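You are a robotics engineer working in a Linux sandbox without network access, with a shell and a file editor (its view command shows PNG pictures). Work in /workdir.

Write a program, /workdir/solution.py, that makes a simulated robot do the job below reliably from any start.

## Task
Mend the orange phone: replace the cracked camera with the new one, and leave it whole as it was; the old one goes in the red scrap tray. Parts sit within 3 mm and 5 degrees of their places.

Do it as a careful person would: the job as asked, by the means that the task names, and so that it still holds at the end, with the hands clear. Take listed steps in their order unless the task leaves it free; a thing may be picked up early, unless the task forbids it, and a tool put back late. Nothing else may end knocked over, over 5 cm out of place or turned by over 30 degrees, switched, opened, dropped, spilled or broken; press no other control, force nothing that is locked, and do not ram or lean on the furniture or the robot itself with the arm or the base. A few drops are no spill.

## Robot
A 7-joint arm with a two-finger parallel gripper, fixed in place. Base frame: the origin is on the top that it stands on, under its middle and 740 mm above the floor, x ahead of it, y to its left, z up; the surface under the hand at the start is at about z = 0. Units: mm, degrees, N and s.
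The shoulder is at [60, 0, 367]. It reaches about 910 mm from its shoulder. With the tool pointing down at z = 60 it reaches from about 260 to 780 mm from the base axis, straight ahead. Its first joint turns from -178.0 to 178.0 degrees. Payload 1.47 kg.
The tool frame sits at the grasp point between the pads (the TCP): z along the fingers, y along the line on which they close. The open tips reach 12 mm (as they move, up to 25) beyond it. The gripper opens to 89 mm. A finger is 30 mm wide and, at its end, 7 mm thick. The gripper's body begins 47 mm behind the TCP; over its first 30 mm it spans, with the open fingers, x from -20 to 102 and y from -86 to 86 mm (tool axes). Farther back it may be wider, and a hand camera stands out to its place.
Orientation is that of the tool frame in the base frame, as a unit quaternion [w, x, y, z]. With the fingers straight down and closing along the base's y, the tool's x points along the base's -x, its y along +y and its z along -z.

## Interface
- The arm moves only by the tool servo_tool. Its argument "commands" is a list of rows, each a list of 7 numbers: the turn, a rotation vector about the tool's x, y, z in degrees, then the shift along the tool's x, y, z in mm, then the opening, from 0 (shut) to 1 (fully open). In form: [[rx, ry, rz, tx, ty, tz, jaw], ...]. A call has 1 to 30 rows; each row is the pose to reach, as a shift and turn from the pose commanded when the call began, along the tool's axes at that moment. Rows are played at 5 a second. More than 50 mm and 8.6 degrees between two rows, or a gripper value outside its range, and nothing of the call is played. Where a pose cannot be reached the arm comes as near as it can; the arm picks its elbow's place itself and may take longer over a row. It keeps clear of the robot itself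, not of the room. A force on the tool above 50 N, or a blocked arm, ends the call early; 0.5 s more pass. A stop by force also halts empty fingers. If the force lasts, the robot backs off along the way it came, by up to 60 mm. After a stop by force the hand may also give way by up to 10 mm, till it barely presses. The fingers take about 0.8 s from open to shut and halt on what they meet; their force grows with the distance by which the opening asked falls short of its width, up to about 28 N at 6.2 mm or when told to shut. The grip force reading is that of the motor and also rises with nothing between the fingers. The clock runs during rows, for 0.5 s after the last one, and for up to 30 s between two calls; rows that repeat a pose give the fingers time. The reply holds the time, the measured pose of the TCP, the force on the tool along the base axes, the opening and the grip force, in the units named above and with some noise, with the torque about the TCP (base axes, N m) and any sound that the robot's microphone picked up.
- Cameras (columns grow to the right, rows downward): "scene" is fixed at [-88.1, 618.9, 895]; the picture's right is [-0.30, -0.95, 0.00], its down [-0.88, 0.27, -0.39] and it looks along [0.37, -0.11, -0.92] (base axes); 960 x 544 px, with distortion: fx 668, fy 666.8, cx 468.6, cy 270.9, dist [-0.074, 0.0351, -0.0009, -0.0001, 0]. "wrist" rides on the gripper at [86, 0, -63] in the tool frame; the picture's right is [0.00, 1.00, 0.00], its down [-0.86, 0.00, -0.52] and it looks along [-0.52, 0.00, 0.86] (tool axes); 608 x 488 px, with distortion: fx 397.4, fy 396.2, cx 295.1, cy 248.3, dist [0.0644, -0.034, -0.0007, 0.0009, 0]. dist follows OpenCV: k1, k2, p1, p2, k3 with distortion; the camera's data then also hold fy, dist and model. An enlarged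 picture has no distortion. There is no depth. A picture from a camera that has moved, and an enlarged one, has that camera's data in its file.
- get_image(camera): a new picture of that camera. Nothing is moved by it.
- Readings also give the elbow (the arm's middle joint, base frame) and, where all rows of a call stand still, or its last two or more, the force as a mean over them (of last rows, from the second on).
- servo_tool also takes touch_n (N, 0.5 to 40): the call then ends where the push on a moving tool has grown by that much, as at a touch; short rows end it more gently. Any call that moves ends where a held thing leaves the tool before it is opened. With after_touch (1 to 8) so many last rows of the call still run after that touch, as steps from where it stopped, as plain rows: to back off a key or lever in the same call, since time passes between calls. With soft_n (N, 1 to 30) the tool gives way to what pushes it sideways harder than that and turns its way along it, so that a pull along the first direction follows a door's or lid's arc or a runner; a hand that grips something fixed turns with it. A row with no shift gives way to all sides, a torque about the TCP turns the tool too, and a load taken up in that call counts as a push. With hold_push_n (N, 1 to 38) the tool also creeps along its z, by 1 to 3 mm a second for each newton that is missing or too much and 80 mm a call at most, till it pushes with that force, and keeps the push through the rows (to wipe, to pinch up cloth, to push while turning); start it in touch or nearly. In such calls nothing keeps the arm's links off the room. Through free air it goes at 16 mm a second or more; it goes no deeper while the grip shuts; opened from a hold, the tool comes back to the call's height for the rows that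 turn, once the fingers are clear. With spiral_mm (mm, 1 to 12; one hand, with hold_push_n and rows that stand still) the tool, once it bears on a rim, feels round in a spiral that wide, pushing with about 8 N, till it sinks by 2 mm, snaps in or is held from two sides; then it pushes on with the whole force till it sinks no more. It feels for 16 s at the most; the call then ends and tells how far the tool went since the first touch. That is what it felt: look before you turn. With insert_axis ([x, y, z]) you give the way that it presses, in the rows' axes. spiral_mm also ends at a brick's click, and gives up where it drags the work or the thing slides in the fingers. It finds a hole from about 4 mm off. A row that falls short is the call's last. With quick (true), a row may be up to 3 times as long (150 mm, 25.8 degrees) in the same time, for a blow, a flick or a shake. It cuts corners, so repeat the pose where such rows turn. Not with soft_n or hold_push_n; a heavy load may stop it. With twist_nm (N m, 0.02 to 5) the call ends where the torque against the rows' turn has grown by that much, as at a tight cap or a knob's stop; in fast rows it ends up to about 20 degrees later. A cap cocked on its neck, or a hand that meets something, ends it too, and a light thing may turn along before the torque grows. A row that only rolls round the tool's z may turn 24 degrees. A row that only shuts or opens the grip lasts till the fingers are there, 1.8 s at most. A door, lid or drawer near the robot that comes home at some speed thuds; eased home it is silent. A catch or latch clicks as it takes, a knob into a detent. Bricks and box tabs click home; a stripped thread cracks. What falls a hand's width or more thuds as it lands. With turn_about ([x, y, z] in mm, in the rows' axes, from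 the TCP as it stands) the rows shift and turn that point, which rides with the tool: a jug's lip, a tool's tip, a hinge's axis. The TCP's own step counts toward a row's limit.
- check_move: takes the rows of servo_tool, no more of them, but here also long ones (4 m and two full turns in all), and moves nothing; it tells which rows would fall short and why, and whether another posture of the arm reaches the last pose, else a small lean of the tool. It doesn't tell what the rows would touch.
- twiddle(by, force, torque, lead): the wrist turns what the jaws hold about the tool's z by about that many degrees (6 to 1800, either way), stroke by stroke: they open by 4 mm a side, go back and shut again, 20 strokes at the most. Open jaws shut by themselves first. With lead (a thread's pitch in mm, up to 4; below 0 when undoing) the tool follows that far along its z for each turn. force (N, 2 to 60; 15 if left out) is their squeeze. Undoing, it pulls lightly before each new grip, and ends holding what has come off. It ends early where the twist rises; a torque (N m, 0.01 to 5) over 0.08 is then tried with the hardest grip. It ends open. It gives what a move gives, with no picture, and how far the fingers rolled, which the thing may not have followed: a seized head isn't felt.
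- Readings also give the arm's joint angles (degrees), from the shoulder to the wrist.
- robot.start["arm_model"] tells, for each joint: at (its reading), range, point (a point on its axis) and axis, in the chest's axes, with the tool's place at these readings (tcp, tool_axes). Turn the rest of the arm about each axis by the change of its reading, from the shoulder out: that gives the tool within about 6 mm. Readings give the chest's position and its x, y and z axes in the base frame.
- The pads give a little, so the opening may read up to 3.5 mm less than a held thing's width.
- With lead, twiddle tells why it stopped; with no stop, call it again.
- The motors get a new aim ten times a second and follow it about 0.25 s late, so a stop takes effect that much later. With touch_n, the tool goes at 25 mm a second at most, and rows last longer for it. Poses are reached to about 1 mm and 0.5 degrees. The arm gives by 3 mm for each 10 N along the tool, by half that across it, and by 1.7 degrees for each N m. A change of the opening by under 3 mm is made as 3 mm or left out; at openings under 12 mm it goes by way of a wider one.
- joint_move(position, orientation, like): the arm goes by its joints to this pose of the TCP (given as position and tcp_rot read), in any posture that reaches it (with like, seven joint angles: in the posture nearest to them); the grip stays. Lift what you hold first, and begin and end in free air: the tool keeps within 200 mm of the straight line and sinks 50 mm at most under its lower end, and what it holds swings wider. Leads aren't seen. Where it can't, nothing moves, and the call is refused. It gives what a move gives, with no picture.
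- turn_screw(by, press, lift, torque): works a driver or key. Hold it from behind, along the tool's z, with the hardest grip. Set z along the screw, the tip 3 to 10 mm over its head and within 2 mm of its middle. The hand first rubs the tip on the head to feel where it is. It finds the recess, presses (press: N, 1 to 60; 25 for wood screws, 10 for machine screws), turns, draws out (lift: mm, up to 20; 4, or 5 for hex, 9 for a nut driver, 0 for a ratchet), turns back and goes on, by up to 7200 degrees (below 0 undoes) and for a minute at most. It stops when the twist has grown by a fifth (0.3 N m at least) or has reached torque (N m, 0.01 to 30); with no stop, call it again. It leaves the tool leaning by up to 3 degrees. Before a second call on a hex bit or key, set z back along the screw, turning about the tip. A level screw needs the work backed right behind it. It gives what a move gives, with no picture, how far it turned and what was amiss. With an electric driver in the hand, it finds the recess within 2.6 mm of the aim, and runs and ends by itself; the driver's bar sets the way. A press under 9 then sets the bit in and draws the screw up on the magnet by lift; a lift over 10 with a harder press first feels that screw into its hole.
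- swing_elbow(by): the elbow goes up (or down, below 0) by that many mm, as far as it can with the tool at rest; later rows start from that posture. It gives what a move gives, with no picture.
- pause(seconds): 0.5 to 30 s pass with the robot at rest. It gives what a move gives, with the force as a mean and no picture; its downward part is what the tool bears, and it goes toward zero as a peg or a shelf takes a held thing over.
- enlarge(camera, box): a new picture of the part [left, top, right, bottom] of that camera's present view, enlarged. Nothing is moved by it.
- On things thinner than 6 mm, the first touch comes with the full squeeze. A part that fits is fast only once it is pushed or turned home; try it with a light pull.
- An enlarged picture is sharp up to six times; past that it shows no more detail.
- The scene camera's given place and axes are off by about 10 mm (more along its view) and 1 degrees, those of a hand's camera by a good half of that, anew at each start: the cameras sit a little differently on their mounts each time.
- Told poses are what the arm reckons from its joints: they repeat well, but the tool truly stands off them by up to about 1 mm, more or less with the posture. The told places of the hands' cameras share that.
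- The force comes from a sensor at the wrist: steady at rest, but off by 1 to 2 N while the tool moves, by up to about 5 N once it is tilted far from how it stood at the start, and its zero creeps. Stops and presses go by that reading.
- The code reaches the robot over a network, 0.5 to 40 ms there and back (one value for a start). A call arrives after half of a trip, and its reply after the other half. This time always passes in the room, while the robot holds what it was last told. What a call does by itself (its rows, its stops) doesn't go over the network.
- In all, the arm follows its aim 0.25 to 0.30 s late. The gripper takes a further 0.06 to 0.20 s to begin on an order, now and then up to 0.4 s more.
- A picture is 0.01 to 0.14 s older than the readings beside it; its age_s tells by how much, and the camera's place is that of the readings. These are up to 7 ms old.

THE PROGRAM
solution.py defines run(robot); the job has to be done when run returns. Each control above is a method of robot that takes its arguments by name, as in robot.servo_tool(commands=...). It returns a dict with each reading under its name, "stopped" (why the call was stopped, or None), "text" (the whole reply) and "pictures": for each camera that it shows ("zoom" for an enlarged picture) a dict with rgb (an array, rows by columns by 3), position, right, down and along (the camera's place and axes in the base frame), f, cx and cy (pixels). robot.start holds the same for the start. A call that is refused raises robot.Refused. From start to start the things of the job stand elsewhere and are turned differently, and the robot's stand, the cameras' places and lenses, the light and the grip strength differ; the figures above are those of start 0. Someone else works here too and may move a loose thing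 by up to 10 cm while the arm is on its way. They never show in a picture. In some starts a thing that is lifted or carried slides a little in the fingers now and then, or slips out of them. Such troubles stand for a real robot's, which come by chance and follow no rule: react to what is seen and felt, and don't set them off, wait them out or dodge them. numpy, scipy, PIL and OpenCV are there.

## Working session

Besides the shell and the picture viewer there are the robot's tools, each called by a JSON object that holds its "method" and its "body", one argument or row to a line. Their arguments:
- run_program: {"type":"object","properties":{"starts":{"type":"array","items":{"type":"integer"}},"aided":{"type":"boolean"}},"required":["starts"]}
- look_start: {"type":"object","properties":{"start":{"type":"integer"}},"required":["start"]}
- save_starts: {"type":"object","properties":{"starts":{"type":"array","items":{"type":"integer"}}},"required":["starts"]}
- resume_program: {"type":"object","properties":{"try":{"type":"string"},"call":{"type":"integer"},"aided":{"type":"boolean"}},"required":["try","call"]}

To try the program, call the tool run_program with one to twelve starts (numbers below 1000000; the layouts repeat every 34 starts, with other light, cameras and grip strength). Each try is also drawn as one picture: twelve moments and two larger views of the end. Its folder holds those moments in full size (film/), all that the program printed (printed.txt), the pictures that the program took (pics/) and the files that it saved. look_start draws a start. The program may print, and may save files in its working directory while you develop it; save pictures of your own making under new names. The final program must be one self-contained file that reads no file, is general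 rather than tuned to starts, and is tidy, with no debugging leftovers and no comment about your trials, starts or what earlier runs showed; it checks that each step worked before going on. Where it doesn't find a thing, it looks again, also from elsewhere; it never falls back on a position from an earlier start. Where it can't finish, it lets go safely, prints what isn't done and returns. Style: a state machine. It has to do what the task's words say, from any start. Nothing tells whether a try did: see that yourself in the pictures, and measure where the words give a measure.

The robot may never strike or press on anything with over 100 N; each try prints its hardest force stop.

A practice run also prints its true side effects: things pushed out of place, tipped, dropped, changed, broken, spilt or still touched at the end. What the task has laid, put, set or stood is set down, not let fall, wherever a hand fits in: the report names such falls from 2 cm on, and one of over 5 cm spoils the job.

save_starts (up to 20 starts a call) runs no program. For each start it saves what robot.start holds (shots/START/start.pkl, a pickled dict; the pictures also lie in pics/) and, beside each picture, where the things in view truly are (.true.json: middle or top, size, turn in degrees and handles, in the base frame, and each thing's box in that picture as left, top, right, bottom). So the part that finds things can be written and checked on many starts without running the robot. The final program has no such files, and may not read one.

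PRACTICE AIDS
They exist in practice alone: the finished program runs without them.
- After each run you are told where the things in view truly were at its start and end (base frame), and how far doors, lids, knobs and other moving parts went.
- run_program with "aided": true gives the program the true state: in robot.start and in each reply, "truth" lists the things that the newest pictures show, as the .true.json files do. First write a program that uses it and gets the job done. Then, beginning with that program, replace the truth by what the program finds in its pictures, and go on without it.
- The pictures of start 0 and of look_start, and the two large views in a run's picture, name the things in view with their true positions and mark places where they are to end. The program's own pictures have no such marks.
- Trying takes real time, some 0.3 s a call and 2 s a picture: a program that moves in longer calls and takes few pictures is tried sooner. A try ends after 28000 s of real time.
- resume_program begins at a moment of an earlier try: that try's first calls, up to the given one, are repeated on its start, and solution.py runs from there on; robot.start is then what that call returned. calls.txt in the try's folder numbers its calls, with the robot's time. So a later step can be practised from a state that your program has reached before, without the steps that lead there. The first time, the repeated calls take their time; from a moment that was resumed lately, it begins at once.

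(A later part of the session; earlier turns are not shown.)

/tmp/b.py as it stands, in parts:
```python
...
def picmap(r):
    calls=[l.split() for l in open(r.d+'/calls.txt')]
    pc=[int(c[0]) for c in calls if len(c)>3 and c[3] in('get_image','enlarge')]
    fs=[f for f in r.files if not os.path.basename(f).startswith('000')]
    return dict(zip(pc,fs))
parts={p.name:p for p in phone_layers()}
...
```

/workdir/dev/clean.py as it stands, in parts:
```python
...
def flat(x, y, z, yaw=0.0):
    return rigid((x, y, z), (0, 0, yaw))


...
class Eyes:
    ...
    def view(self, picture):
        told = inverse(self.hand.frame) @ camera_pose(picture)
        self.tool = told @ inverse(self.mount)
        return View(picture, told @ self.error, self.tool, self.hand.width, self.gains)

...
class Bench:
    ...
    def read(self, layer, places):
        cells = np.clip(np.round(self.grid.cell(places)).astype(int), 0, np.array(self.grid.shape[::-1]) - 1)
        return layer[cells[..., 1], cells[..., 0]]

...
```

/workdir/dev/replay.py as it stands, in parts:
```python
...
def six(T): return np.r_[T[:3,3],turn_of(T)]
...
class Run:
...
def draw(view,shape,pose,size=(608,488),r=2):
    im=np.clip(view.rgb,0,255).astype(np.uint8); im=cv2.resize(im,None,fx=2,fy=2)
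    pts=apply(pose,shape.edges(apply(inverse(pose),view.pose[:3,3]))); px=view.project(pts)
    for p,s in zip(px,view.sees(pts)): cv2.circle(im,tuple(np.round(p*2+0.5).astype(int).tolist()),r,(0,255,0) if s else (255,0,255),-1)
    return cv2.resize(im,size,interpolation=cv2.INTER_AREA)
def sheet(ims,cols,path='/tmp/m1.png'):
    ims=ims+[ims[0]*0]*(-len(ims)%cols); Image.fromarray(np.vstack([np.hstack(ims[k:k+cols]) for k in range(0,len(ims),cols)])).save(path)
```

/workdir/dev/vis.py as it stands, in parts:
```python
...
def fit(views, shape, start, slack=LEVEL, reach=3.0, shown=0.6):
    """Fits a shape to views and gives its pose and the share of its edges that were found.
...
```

{"method": "run_program", "body": {
  "starts": [16,35,37,39,45,48,52,51],
  "aided": true
}}

```text
start 16: the program ran to its end; ended at 1241 s after 879 calls; force stops 0; side effects: mend speaker is still touched; picture: runs/060_start16/film.png
truly, at the start (base frame, mm): rear shell middle [523.0, 141.0, 30.0], turned -135.0 degrees; new camera middle [701.0, 209.0, 2.0], turned 119.0 degrees; bumper case middle [523.0, 141.0, 31.0], turned -135.0 degrees; red scrap tray top [443.0, 286.0, 4.0], turned -2.0 degrees; scrap tray middle [443.0, 286.0, 8.0], turned -2.0 degrees; repair leaflet middle [655.0, -106.0, 133.0], turned -142.0 degrees; round cell middle [223.0, -110.0, 35.0], turned -135.0 degrees; round cell middle [259.0, -146.0, 35.0], turned -85.0 degrees; round cell middle [193.0, -139.0, 35.0], turned -35.0 degrees; round cell middle [230.0, -176.0, 35.0], turned 15.0 degrees
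truly, at the end (base frame, mm): opened chassis middle [523.0, 141.0, 23.0], turned -135.0 degrees; customer board middle [550.0, 115.0, 26.0], turned -135.0 degrees; lower board middle [489.0, 175.0, 26.0], turned -135.0 degrees; fitted battery middle [516.0, 149.0, 28.0], turned -135.0 degrees; lens bracket middle [517.0, 146.0, 35.0], turned -136.0 degrees; top shield middle [494.0, -15.0, 7.0], turned -135.0 degrees; speaker box middle [489.0, 175.0, 29.0], turned -135.0 degrees; rear shell middle [365.0, -2.0, 7.0], turned -135.0 degrees; new camera middle [568.0, 117.0, 30.0], turned 134.0 degrees; second camera middle [557.0, 107.0, 29.0], turned -135.0 degrees; usb socket middle [489.0, 175.0, 29.0], turned -135.0 degrees; audio jack middle [477.0, 163.0, 29.0], turned -135.0 degrees; bumper case middle [425.0, 57.0, 8.0], turned -135.0 degrees; cracked camera middle [444.0, 281.0, 6.0], turned -135.0 degrees; red scrap tray top [444.0, 286.0, 4.0], turned -2.0 degrees; scrap tray middle [444.0, 286.0, 8.0], turned -2.0 degrees
drop top shield [ 47.7 -29.5] [ 73.6 -47.1   6.8] top 22.0 yaw -38.8 tilt 25
drop lens bracket [  61.3 -107.3] [  63.2 -110.9    2. ] top 8.0 yaw -0.9 tilt 0
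drop cracked camera [-17.1  23.9] [-19.7  20.5  30.9] top 37.0 yaw 0.2 tilt 0
drop new camera [15.5  4.8] [15.2  4.1 30.9] top 38.0 yaw -103.8 tilt 8
drop lens bracket [32.7 45.2] [ 6.2 56.7  8.8] top 24.0 yaw -5.8 tilt 158
674 stand_on_edge the fingers missed the lens bracket
706 lay_aside the lens bracket did not come to rest
818 pick_up the lens bracket is not where it was
879 stand_on_edge the fingers missed the lens bracket
debug stop
calls 879 t 1240.5 real 926

start 35: the program ran to its end; ended at 1112 s after 833 calls; force stops 0; side effects: none; picture: runs/060_start35/film.png
truly, at the start (base frame, mm): opened chassis middle [520.0, -220.0, 23.0], turned -180.0 degrees; rear shell middle [520.0, -220.0, 30.0], turned -180.0 degrees; new camera middle [495.0, -96.0, 2.0], turned 107.0 degrees; bumper case middle [520.0, -220.0, 31.0], turned -180.0 degrees; red scrap tray top [626.0, -317.0, 4.0], turned -126.0 degrees
truly, at the end (base frame, mm): opened chassis middle [520.0, -220.0, 23.0], turned -180.0 degrees; rear shell middle [520.0, -220.0, 30.0], turned -180.0 degrees; bumper case middle [520.0, -220.0, 31.0], turned -180.0 degrees; cracked camera middle [620.0, -288.0, 6.0], turned 84.0 degrees; red scrap tray top [626.0, -317.0, 4.0], turned -126.0 degrees; scrap tray middle [626.0, -317.0, 8.0], turned -126.0 degrees; repair leaflet middle [453.0, -519.0, 133.0], turned 180.0 degrees
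drop top shield [ 41.9 -11.7] [ 46.9 -33.5  19.8] top 40.0 yaw -1.0 tilt 38
drop lens bracket [12.5 76.9] [12.9 80.2  2.9] top 6.0 yaw 0.0 tilt 0
drop cracked camera [77.4 71.1] [ 69.1 100.3   5.8] top 9.0 yaw -96.0 tilt 180
drop new camera [-37.1  -4.3] [-36.1  -4.6  36. ] top 39.0 yaw -76.0 tilt 11
drop lens bracket [34.1 54.6] [44.9 67.2 16.9] top 22.0 yaw -15.0 tilt 5
drop top shield [ 52.9 -46.4] [ 57.1 -38.7  20. ] top 41.0 yaw -19.0 tilt 37
calls 833 t 1112.3 real 863

start 37: the program ran to its end; ended at 1048 s after 784 calls; force stops 0; side effects: none; picture: runs/060_start37/film.png
truly, at the start (base frame, mm): rear shell middle [488.0, 106.0, 30.0], turned -135.0 degrees; new camera middle [436.0, 2.0, 4.0], turned -103.0 degrees; bumper case middle [488.0, 106.0, 31.0], turned -135.0 degrees; red scrap tray top [594.0, 18.0, 4.0], turned -123.0 degrees; contact plate middle [274.0, -245.0, 19.0], turned -133.0 degrees; repair leaflet middle [685.0, -119.0, 133.0], turned -135.0 degrees; round cell middle [224.0, -182.0, 35.0], turned -85.0 degrees; round cell middle [194.0, -211.0, 35.0], turned 15.0 degrees; charger board middle [192.0, -327.0, 19.0], turned -137.0 degrees; power bank leaflet middle [264.0, -540.0, 133.0], turned -135.0 degrees; round cell middle [165.0, -241.0, 35.0], turned 115.0 degrees; round cell middle [187.0, -145.0, 35.0], turned -135.0 degrees; scrap tray middle [594.0, 18.0, 8.0], turned -123.0 degrees
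truly, at the end (base frame, mm): rear shell middle [488.0, 106.0, 30.0], turned -135.0 degrees; bumper case middle [488.0, 106.0, 31.0], turned -135.0 degrees; cracked camera middle [573.0, 23.0, 11.0], turned -30.0 degrees; red scrap tray top [594.0, 18.0, 4.0], turned -123.0 degrees; scrap tray middle [594.0, 18.0, 8.0], turned -123.0 degrees; repair leaflet middle [685.0, -119.0, 133.0], turned -135.0 degrees
drop top shield [ 50.  -27.8] [ 51.  -34.4  20.3] top 40.0 yaw -2.0 tilt 38
drop lens bracket [  62.4 -108.5] [  61.4 -108.5    5.2] top 8.0 yaw 2.0 tilt 0
drop cracked camera [98.4 14. ] [119.5   1.8  11.2] top 17.0 yaw 105.0 tilt 90
drop new camera [15.5  4.8] [17.   5.4 34.2] top 37.0 yaw 32.0 tilt 0
drop lens bracket [ 59.2 -46.5] [ 69.9 -50.6   9.2] top 19.0 yaw -24.0 tilt 16
drop top shield [ 63.4 -59.4] [ 63.9 -55.8  17.4] top 32.0 yaw 0.0 tilt 23
calls 784 t 1048.3 real 833

start 39: the program ran to its end; ended at 916 s after 729 calls; force stops 0; side effects: none; picture: runs/060_start39/film.png
truly, at the start (base frame, mm): opened chassis middle [559.0, 177.0, 23.0], turned -135.0 degrees; rear shell middle [559.0, 177.0, 30.0], turned -135.0 degrees; new camera middle [632.0, 242.0, 2.0], turned -48.0 degrees; bumper case middle [559.0, 177.0, 31.0], turned -135.0 degrees; red scrap tray top [463.0, 298.0, 4.0], turned -66.0 degrees; scrap tray middle [463.0, 298.0, 8.0], turned -66.0 degrees
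truly, at the end (base frame, mm): opened chassis middle [559.0, 177.0, 23.0], turned -135.0 degrees; customer board middle [585.0, 150.0, 26.0], turned -135.0 degrees; lower board middle [525.0, 211.0, 26.0], turned -135.0 degrees; fitted battery middle [551.0, 184.0, 28.0], turned -135.0 degrees; lens bracket middle [651.0, 257.0, 3.0], turned -144.0 degrees; top shield middle [503.0, -6.0, 7.0], turned -135.0 degrees; speaker box middle [525.0, 211.0, 29.0], turned -135.0 degrees; rear shell middle [399.0, 33.0, 7.0], turned -135.0 degrees; new camera middle [603.0, 153.0, 29.0], turned -135.0 degrees; second camera middle [593.0, 142.0, 29.0], turned -135.0 degrees; third camera middle [583.0, 132.0, 29.0], turned -135.0 degrees; chip can middle [585.0, 167.0, 29.0], turned -135.0 degrees; sim reader middle [568.0, 150.0, 29.0], turned -135.0 degrees; bumper case middle [460.0, 92.0, 8.0], turned -135.0 degrees; cracked camera middle [456.0, 294.0, 6.0], turned -45.0 degrees; red scrap tray top [463.0, 298.0, 4.0], turned -66.0 degrees
drop top shield [ 43.7 -15. ] [ 54.8 -34.9  19.4] top 40.0 yaw -0.8 tilt 38
drop lens bracket [48.  17.7] [58.3 28.  22.4] top 34.0 yaw 29.2 tilt 20
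drop cracked camera [-33.   12.4] [-34.3  13.1  34.4] top 39.0 yaw 0.2 tilt 9
331 pick_up the fingers missed the cracked camera
drop new camera [26.8 56.5] [26.4 79.3  1.3] top 5.0 yaw 93.2 tilt 0
drop lens bracket [45.5 84. ] [44.5 83.8  2.3] top 6.0 yaw 8.2 tilt 0
560 lay_aside the lens bracket did not come to rest
647 fetch the lens bracket does not show
729 fetch the lens bracket does not show
debug stop
calls 729 t 915.8 real 766

start 45: the program ran to its end; ended at 1722 s after 1164 calls; force stops 0; side effects: none; picture: runs/060_start45/film.png
truly, at the start (base frame, mm): opened chassis middle [417.0, 106.0, 23.0], turned -135.0 degrees; rear shell middle [417.0, 106.0, 30.0], turned -135.0 degrees; new camera middle [566.0, 45.0, 2.0], turned -32.0 degrees; bumper case middle [417.0, 106.0, 31.0], turned -135.0 degrees; red scrap tray top [544.0, 213.0, 4.0], turned -126.0 degrees; scrap tray middle [544.0, 213.0, 8.0], turned -126.0 degrees
truly, at the end (base frame, mm): 
drop top shield [ 74.3 -91.3] [ 75.  -91.1   6.2] top 11.0 yaw 2.9 tilt 2
drop lens bracket [ 70.9 -91. ] [ 72.1 -89.8   4.2] top 8.0 yaw -1.1 tilt 2
drop cracked camera [38.1 54.5] [ 31.5 102.7   2.1] top 5.0 yaw 143.9 tilt 180
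drop new camera [23.9  7.5] [24.6  8.1 33.2] top 35.0 yaw 103.9 tilt 0
420 pick_up the new camera is not where it was
drop lens bracket [ 61.3 -29.4] [ 81.5 -73.2   4.8] top 10.0 yaw -66.1 tilt 173
915 lay_aside the lens bracket did not come to rest
Not done: the lens bracket is not fitted; the top shield is not fitted; the rear shell is not fitted; the bumper case is not fitted. The last trouble: the lens bracket did not come to rest.
calls 1164 t 1722.0 real 1165

start 48: the program ran to its end; ended at 449 s after 349 calls; force stops 1, the hardest at 67 N; side effects: none; picture: runs/060_start48/film.png
truly, at the start (base frame, mm): opened chassis middle [453.0, 71.0, 23.0], turned -135.0 degrees; rear shell middle [453.0, 71.0, 30.0], turned -135.0 degrees; new camera middle [425.0, 176.0, 2.0], turned 52.0 degrees; bumper case middle [453.0, 71.0, 31.0], turned -135.0 degrees; red scrap tray top [594.0, 134.0, 4.0], turned -135.0 degrees; repair leaflet middle [571.0, -162.0, 133.0], turned -132.0 degrees; contact plate middle [238.0, -281.0, 19.0], turned -133.0 degrees; round cell middle [189.0, -217.0, 35.0], turned -85.0 degrees; round cell middle [159.0, -247.0, 35.0], turned 15.0 degrees; round cell middle [129.0, -277.0, 35.0], turned 115.0 degrees
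truly, at the end (base frame, mm): opened chassis middle [453.0, 71.0, 23.0], turned -135.0 degrees; customer board middle [479.0, 44.0, 26.0], turned -135.0 degrees; lower board middle [419.0, 104.0, 26.0], turned -135.0 degrees; fitted battery middle [445.0, 78.0, 28.0], turned -135.0 degrees; lens bracket middle [465.0, -1.0, 16.0], turned -163.0 degrees; top shield middle [333.0, 163.0, 5.0], turned -135.0 degrees; speaker box middle [419.0, 104.0, 29.0], turned -135.0 degrees; rear shell middle [294.0, -74.0, 7.0], turned -135.0 degrees; new camera middle [425.0, 176.0, 2.0], turned 52.0 degrees; second camera middle [486.0, 36.0, 29.0], turned -135.0 degrees; third camera middle [476.0, 26.0, 30.0], turned -136.0 degrees; chip can middle [479.0, 61.0, 29.0], turned -135.0 degrees; sim reader middle [462.0, 44.0, 29.0], turned -135.0 degrees; bumper case middle [355.0, -14.0, 8.0], turned -135.0 degrees; cracked camera middle [497.0, 47.0, 29.0], turned -135.0 degrees; red scrap tray top [594.0, 134.0, 4.0], turned -135.0 degrees
drop top shield [ 51.4 -36.1] [ 53.9 -35.8  20.1] top 41.0 yaw -16.0 tilt 36
drop lens bracket [ 52.2 -17.9] [ 58.3 -40.3  16.2] top 32.0 yaw -32.1 tilt 34
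230 pick_up the fingers missed the lens bracket
267 pick_up a finger met something beside the lens bracket
307 pick_up the fingers missed the lens bracket
349 pick_up the fingers missed the lens bracket
debug stop
calls 349 t 448.6 real 349

start 52: the program ran to its end; ended at 980 s after 803 calls; force stops 0; side effects: none; picture: runs/060_start52/film.png
truly, at the start (base frame, mm): opened chassis middle [220.0, 520.0, 23.0], turned -90.0 degrees; rear shell middle [220.0, 520.0, 30.0], turned -90.0 degrees; new camera middle [100.0, 463.0, 2.0], turned 91.0 degrees; bumper case middle [220.0, 520.0, 31.0], turned -90.0 degrees; red scrap tray top [290.0, 642.0, 4.0], turned -127.0 degrees; scrap tray middle [290.0, 642.0, 8.0], turned -127.0 degrees
truly, at the end (base frame, mm): opened chassis middle [220.0, 520.0, 23.0], turned -90.0 degrees; customer board middle [257.0, 520.0, 26.0], turned -90.0 degrees; lower board middle [172.0, 520.0, 26.0], turned -90.0 degrees; fitted battery middle [209.0, 520.0, 28.0], turned -90.0 degrees; lens bracket middle [209.0, 646.0, 3.0], turned -90.0 degrees; top shield middle [320.0, 347.0, 7.0], turned -90.0 degrees; speaker box middle [172.0, 520.0, 29.0], turned -90.0 degrees; rear shell middle [211.0, 304.0, 7.0], turned -90.0 degrees; new camera middle [268.0, 533.0, 30.0], turned -180.0 degrees; second camera middle [268.0, 520.0, 29.0], turned -90.0 degrees; third camera middle [268.0, 506.0, 29.0], turned -90.0 degrees; chip can middle [245.0, 532.0, 29.0], turned -90.0 degrees; sim reader middle [246.0, 508.0, 29.0], turned -90.0 degrees; bumper case middle [210.0, 389.0, 8.0], turned -90.0 degrees; cracked camera middle [297.0, 635.0, 11.0], turned 103.0 degrees; red scrap tray top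 [290.0, 643.0, 4.0], turned -127.0 degrees
drop top shield [ 64.2 -66.3] [ 63.9 -66.3  11.6] top 21.0 yaw 0.0 tilt 11
drop lens bracket [24.1  1.3] [25.3  0.8 28.6] top 32.0 yaw -0.0 tilt 1
drop cracked camera [56.8 39.5] [56.1 45.7 18.7] top 25.0 yaw -6.0 tilt 90
drop new camera [-21.  -14.3] [-20.2 -15.3  33.5] top 37.0 yaw -179.0 tilt 0
drop lens bracket [3.4 0.5] [ 3.9  1.6 31.5] top 38.0 yaw -1.0 tilt 6
563 fetch the lens bracket does not show
644 fetch the lens bracket does not show
722 fetch the lens bracket does not show
803 fetch the lens bracket does not show
debug stop
calls 803 t 979.9 real 802

start 51: the program ran to its end; ended at 1405 s after 1017 calls; force stops 0; side effects: none; picture: runs/060_start51/film.png
truly, at the start (base frame, mm): rear shell middle [523.0, 141.0, 30.0], turned -135.0 degrees; new camera middle [533.0, 38.0, 2.0], turned 152.0 degrees; bumper case middle [523.0, 141.0, 31.0], turned -135.0 degrees; red scrap tray top [637.0, 200.0, 4.0], turned 180.0 degrees; repair leaflet middle [676.0, -52.0, 133.0], turned -132.0 degrees; contact plate middle [309.0, -210.0, 19.0], turned -133.0 degrees; round cell middle [260.0, -146.0, 35.0], turned -85.0 degrees; round cell middle [230.0, -176.0, 35.0], turned 15.0 degrees; round cell middle [223.0, -110.0, 35.0], turned -135.0 degrees; round cell middle [200.0, -206.0, 35.0], turned 115.0 degrees; charger board middle [228.0, -291.0, 19.0], turned -137.0 degrees; round cell middle [193.0, -139.0, 35.0], turned -35.0 degrees; round cell middle [170.0, -235.0, 35.0], turned -145.0 degrees; round cell middle [163.0, -169.0, 35.0], turned 65.0 degrees; power bank leaflet middle [300.0, -505.0, 133.0], turned -135.0 degrees; round cell middle [134.0, -199.0, 35.0],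 turned 165.0 degrees
truly, at the end (base frame, mm): opened chassis middle [523.0, 141.0, 23.0], turned -135.0 degrees; rear shell middle [523.0, 141.0, 30.0], turned -135.0 degrees; bumper case middle [523.0, 141.0, 31.0], turned -135.0 degrees; cracked camera middle [639.0, 195.0, 6.0], turned -135.0 degrees; red scrap tray top [637.0, 200.0, 4.0], turned 180.0 degrees; scrap tray middle [637.0, 200.0, 8.0], turned 180.0 degrees; repair leaflet middle [676.0, -52.0, 133.0], turned -132.0 degrees
drop top shield [  60.8 -107.6] [  62.3 -107.5   12.5] top 23.0 yaw 3.0 tilt 12
drop lens bracket [-33.4  -0. ] [-31.    0.2  35.7] top 38.0 yaw -0.0 tilt 0
drop cracked camera [48.6 18.3] [49.5 15.7 30.7] top 33.0 yaw -5.0 tilt 0
drop new camera [44.9 14. ] [107.9  29.9   1.4] top 5.0 yaw -72.0 tilt 180
508 pick_up the new camera is not where it was
drop lens bracket [ 4.5 -0.1] [ 6.1 -2.7 31.5] top 38.0 yaw 0.0 tilt 6
drop top shield [ 58.6 -97.6] [ 63.7 -93.9  10.7] top 23.0 yaw -2.0 tilt 14
calls 1017 t 1404.8 real 1052
```

```bash
cd /workdir; f() { grep -v "jig \[\|survey\|^recover" runs/060_start$1/log.txt | awk -v a=$2 -v b=$3 '{n=0; if (match($0,/(call|#|refit|grip|inspect_layer|release|!!) +[0-9]+/)) {s=substr($0,RSTART,RLENGTH); gsub(/[^0-9]/,"",s); n=s+0; last=n} else n=last; if (n>=a && n<=b) print}' | cut -c1-190 | sed 's/  */ /g'; }; echo 16; f 16 600 710;  echo 39; f 39 500 590; echo 52; f 52 440 520
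```

```text
16
 # 602 {'touch_n': 3} [-39. 0.3 56.4] F [-0.5 -0.3 1.2] w 47.9 stopped in row 7: touch
 release 604 [ -20. -0.2 36.9 -0. -0. -179.4]
 grip 617 tool [-9.1 -0.6 56.1] head 1 w 48.2 hold [-10.8 -0.4 19.2]
lay_aside lens bracket call 617 t 834.0
 # 622 {'touch_n': 3} [ 63.5 -205.7 27.1] F [-0.1 -0.5 1. ] w 48.2 stopped in row 11: touch
 release 624 [ 75.3 -205.2 7.6 0. 0. 179.7]
fetch lens bracket call 635 t 870.3
 inspect_layer 641 [ 75.3 -205.2 7.6 0. 0. 179.7] -> [ 89.3 -207.3 7.6 -0. -0. -179.2] 
pick_up lens bracket call 641 t 875.8
 refit 645 [ 89. -207.5 6.6 -0. -0. -178.6] share 0.95 moved [ 0.3 0.2 -1. 0. -0. 0.6] 
 grip 652 tool [ 77.7 -208.1 25.8] head -179 w 47.9 hold [-11.3 0.2 19.2]
stand_on_edge lens bracket call 653 t 891.0
 # 659 {'touch_n': 3} [-38.6 -0.6 55.6] F [-0.3 -1.3 1.2] w 47.9 stopped in row 7: touch
 release 661 [-20. -0.8 36.9 0. 0. -0.6]
!! 674 the fingers missed the lens bracket
 release 677 [-20. -0.8 36.9 0. 0. -0.6]
fetch lens bracket call 685 t 947.3
 inspect_layer 691 [-20. -0.8 36.9 0. 0. -0.6] -> [-7.9 -1.9 32.1 0.9 0.4 -0.1] truth [-9.5 -3.8 31.9] top 38.0 yaw -0.8 tilt 180
pick_up lens bracket call 691 t 951.2
 grip 701 tool [-7.8 -2.3 56.4] head 180 w 47.9 hold [ 0.1 0. 24.3]
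lay_aside lens bracket call 702 t 965.9
!! 706 the lens bracket did not come to rest
 # 708 {'touch_n': 3} [ 74.7 -204.7 27.7] F [-0.9 -0.6 0.8] w 47.9 stopped in row 2: touch
 release 710 [ 74.7 -204.7 7.6 0. 0. -0.1]
39
 inspect_layer 506 [ 44.8 125.2 5.6 0. 0. 0.2] -> [ 44.4 125.2 5.6 0. 0. 0.1] truth [ 44.3 124.8 2.3] top 6.0 yaw 0.2 tilt 0
pick_up lens bracket call 506 t 653.7
 refit 511 [ 43.7 125.4 5.9 0. -0. -0.1] share 0.88 moved [-0.8 0.2 0.3 0. -0. -0.1] truth [ 44.3 124.8 2.3] top 6.0 yaw 0.2 tilt 0
 grip 519 tool [ 43.2 125.5 24.8] head -180 w 48.0 hold [-0.4 -0.2 18.9]
seat lens bracket call 520 t 671.2
!! 525 forced drop of lens bracket at [45.5 84. ] -> truth [44.5 83.8 2.3] top 6.0 yaw 8.2 tilt 0
 release 528 [45.4 72. 5.6 0. 0. -0.1]
fetch lens bracket call 536 t 693.7
 inspect_layer 544 [45.4 72. 5.6 0. 0. -0.1] -> [44.9 84. 5.6 0. 0. 8.5] truth [44.8 83.7 2.3] top 6.0 yaw 8.2 tilt 0
pick_up lens bracket call 544 t 699.8
 refit 548 [45.1 84.7 5.5 0. -0. 8.3] share 0.98 moved [ 0.3 0.6 -0.1 0. -0. -0.2] truth [44.8 83.7 2.3] top 6.0 yaw 8.2 tilt 0
 grip 556 tool [45.2 84.4 26.8] head 98 w 14.0 hold [ 0.3 -0.2 21.3]
lay_aside lens bracket call 557 t 717.5
 # 560 {'touch_n': 6} [ 10.8 124.4 56.4] F [-0.4 -0.3 0.2] w 0.0 stopped in row 4: the held thing left the tool
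!! 560 the lens bracket did not come to rest
 release 563 [ 10.4 124.6 5.6 0. 0. 0.3]
fetch lens bracket call 574 t 743.9
 inspect_layer 581 [ 10.4 124.6 5.6 0. 0. 0.3] -> None truth [ 7.5 121.8 2.3] top 6.0 yaw -8.8 tilt 0
52
!! 442 forced drop of lens bracket at [3.4 0.5] -> truth [ 3.9 1.6 31.5] top 38.0 yaw -1.0 tilt 6
 release 445 [15.4 0.9 36.9 0. 0. 0.3]
fetch lens bracket call 453 t 590.7
 inspect_layer 459 [15.4 0.9 36.9 0. 0. 0.3] -> [ 3.9 3.7 34. -5.4 0.4 -0.3] truth [ 4. 1.6 31.5] top 38.0 yaw -1.0 tilt 6
pick_up lens bracket call 459 t 594.6
 grip 470 tool [ 3.8 5.1 53.9] head 180 w 47.9 hold [-0.1 0.3 19.9]
lay_aside lens bracket call 471 t 610.6
 # 475 {'touch_n': 3} [-10.8 125.3 25.7] F [ 0. -0.3 0.9] w 47.9 stopped in row 10: touch
 release 477 [-10.4 125.5 5.6 0. 0. -0.1]
fetch lens bracket call 485 t 634.4
 inspect_layer 494 [-10.4 125.5 5.6 0. 0. -0.1] -> None truth [-11. 124.6 2.7] top 6.0 yaw -0.0 tilt 0
 inspect_layer 510 [-10.2 126.2 2. 2.8 11.2 0.6] -> None truth [-10.9 124.5 2.5] top 6.0 yaw -0.0 tilt 0
 inspect_layer 517 [ 85.2 105.3 20.1 8.4 4.3 -35.1] -> None truth [-10.9 124.5 2.5] top 6.0 yaw -0.0 tilt 0
```

```bash
cd /workdir; for d in runs/0{32,33,43,49,50,52,54}_start*; do [ -f $d/log.txt ] && { n=$(grep -c "^seat\|^scrap\|^lay_aside" $d/log.txt); echo "$(basename $d) carries $n: $(grep '^!!' $d/log.txt | cut -c4-60 | tr '\n' ';')"; }; done; grep -c "left the tool" runs/0{51,56,59,60}_start*/log.txt | grep -v ":0"
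```

```text
032_start1 carries 11: 379 the bumper case was lost on the way;417 the bumper case does not go in;459 the bumper case does not show;
032_start13 carries 0: 41 the fingers have no room round the new camera;54 the fingers have no room round the new camera;67 the fingers have no room round the new camera;
032_start17 carries 12: 56 the fingers missed the new camera;
033_start1 carries 10: 
033_start12 carries 10: 
033_start13 carries 11: 174 the fingers missed the lens bracket;511 the bumper case does not sit right;550 the bumper case does not show;
033_start8 carries 12: 202 a move was cut short (stopped in row 12: the held thi;273 the new camera does not go in;
043_start0 carries 10: 415 the fingers missed the bumper case;442 the fingers missed the bumper case;470 the fingers missed the bumper case;
043_start2 carries 10: 
043_start3 carries 6: 200 a move was cut short (stopped in row 8: the held thin;227 the fingers missed the new camera;253 the fingers missed the new camera;
043_start4 carries 9: 381 the fingers missed the bumper case;408 the fingers missed the bumper case;435 the fingers missed the bumper case;
043_start5 carries 9: 135 a move was cut short (stopped in row 12: the held thi;391 the fingers missed the bumper case;419 the fingers missed the bumper case;
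043_start6 carries 7: 276 the fingers missed the top shield;320 the top shield does not show;359 the top shield does not show;
049_start0 carries 12: 307 the top shield is not where it was;478 the bumper case does not sit right;554 the bumper case does not sit right;
049_start10 carries 10: 
049_start3 carries 10: 445 the bumper case does not sit right;
049_start5 carries 10: 
049_start7 carries 6: 117 the top shield did not come to rest;223 the fingers have no room round the new camera;236 the fingers have no room round the new camera;
049_start9 carries 12: 194 the new camera is not where it was;502 the bumper case does not go in;579 the bumper case does not go in;
050_start0 carries 11: 
050_start11 carries 10: 
050_start19 carries 5: 211 the fingers missed the new camera;236 the fingers missed the new camera;261 the fingers missed the new camera;
050_start3 carries 6: 259 the new camera does not sit right;281 a finger met something beside the new camera;305 a finger met something beside the new camera;
050_start7 carries 12: 226 the new camera did not come to rest;
050_start9 carries 10: 
052_start13 carries 11: 
052_start14 carries 10: 174 the fingers missed the cracked camera;
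052_start15 carries 10: 
052_start16 carries 5: 220 a finger met something beside the new camera;246 a finger met something beside the new camera;270 a finger met something beside the new camera;
052_start17 carries 11: 
052_start18 carries 11: 231 a move was cut short (stopped in row 4: the held thin;
052_start19 carries 11: 
052_start3 carries 10: 
054_start1 carries 10: 367 the rear shell is not where it was;
054_start10 carries 12: 234 a move was cut short (stopped in row 13: the held thi;
054_start12 carries 10: 
054_start16 carries 5: 188 a move was cut short (stopped in row 13: the held thi;224 a finger met something beside the cracked camera;251 the fingers missed the cracked camera;
054_start2 carries 10: 420 the bumper case is not where it was;
054_start4 carries 10: 
054_start5 carries 10: 
054_start6 carries 10: 439 the bumper case is not where it was;
054_start8 carries 10: 420 the bumper case is not where it was;
runs/056_start16/log.txt:1
runs/059_start16/log.txt:2
runs/060_start39/log.txt:1
runs/060_start48/log.txt:1
```

```bash
cd /workdir; cat > /tmp/c.py <<'EOF'
exec(open('/tmp/b.py').read().split("for d in (")[0])
r=Run('060_start52'); pm=picmap(r); part=parts['lens bracket']
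ks=[k for k in pm if k<=494][-2:]; views=[r.view(pm[k]) for k in ks]
pose,share=fit(views,part.shape,flat(-11,124.6,5.6),(5,5,5,3,3,5),3)
pose,share=fit(views,part.shape,pose,(5,5,5,3,3,5),2)
print(six(pose),share)
ims=[draw(v,part.shape,pose) for v in views]
r=Run('060_start39'); pm=picmap(r)
ks=[k for k in pm if k<=581][-2:]; views=[r.view(pm[k]) for k in ks]
pose,share=fit(views,part.shape,flat(7.5,121.8,5.6,-8.8),(5,5,5,3,3,5),3)
pose,share=fit(views,part.shape,pose,(5,5,5,3,3,5),2)
print(six(pose),share)
ims+=[draw(v,part.shape,pose) for v in views]
sheet(ims,2)
EOF
python3 /tmp/c.py; grep -h -A1 "^lay_aside lens" -A3 runs/05[024]_start*/log.txt | grep release | cut -c1-50
```

```text
[-10.47 126.02   5.02   0.54  -0.23   0.12] 0.7987804878048781
[  8.21 122.63   4.8    0.4   -2.67  -8.98] 0.823170731707317
    release 147 [  74.3 -189.9    7.6    0.     0.
    release 146 [-105.1    0.7    5.6    0.     0.
    release 149 [  81.2 -190.2    7.6    0.     0.
    release 145 [  95.  -115.5    7.6    0.     0.
    release 154 [  74.4 -190.2    7.6    0.     0.
    release 146 [  54.5 -110.1    7.6    0.     0.
    release 200 [  73.7 -189.7    7.6    0.     0.
    release 156 [  75.8 -189.8    7.6    0.     0.
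    release 158 [  74.1 -190.1    7.6    0.     0.
    release 157 [  74.8 -190.1    7.6    0.     0.
    release 217 [  74.9 -190.2    7.6    0.     0.
    release 156 [  80.3 -189.7    7.6    0.     0.
    release 156 [  75.6 -189.5    7.6    0.     0.
    release 156 [  90.6 -195.     7.6    0.     0.
    release 160 [  80.6 -189.4    7.6    0.     0.
    release 161 [  84.9 -190.3    7.6    0.     0.
    release 162 [  74.6 -189.9    7.6    0.     0.
    release 164 [  75.  -189.7    7.6    0.     0.
    release 161 [  74.9 -189.7    7.6    0.     0.
    release 160 [  74.9 -190.     7.6    0.     0.
    release 162 [ -59.4 -201.     7.6    0.     0.
    release 161 [  80.2 -189.9    7.6    0.     0.
    release 160 [ 109.9 -180.3    7.6    0.     0.
```

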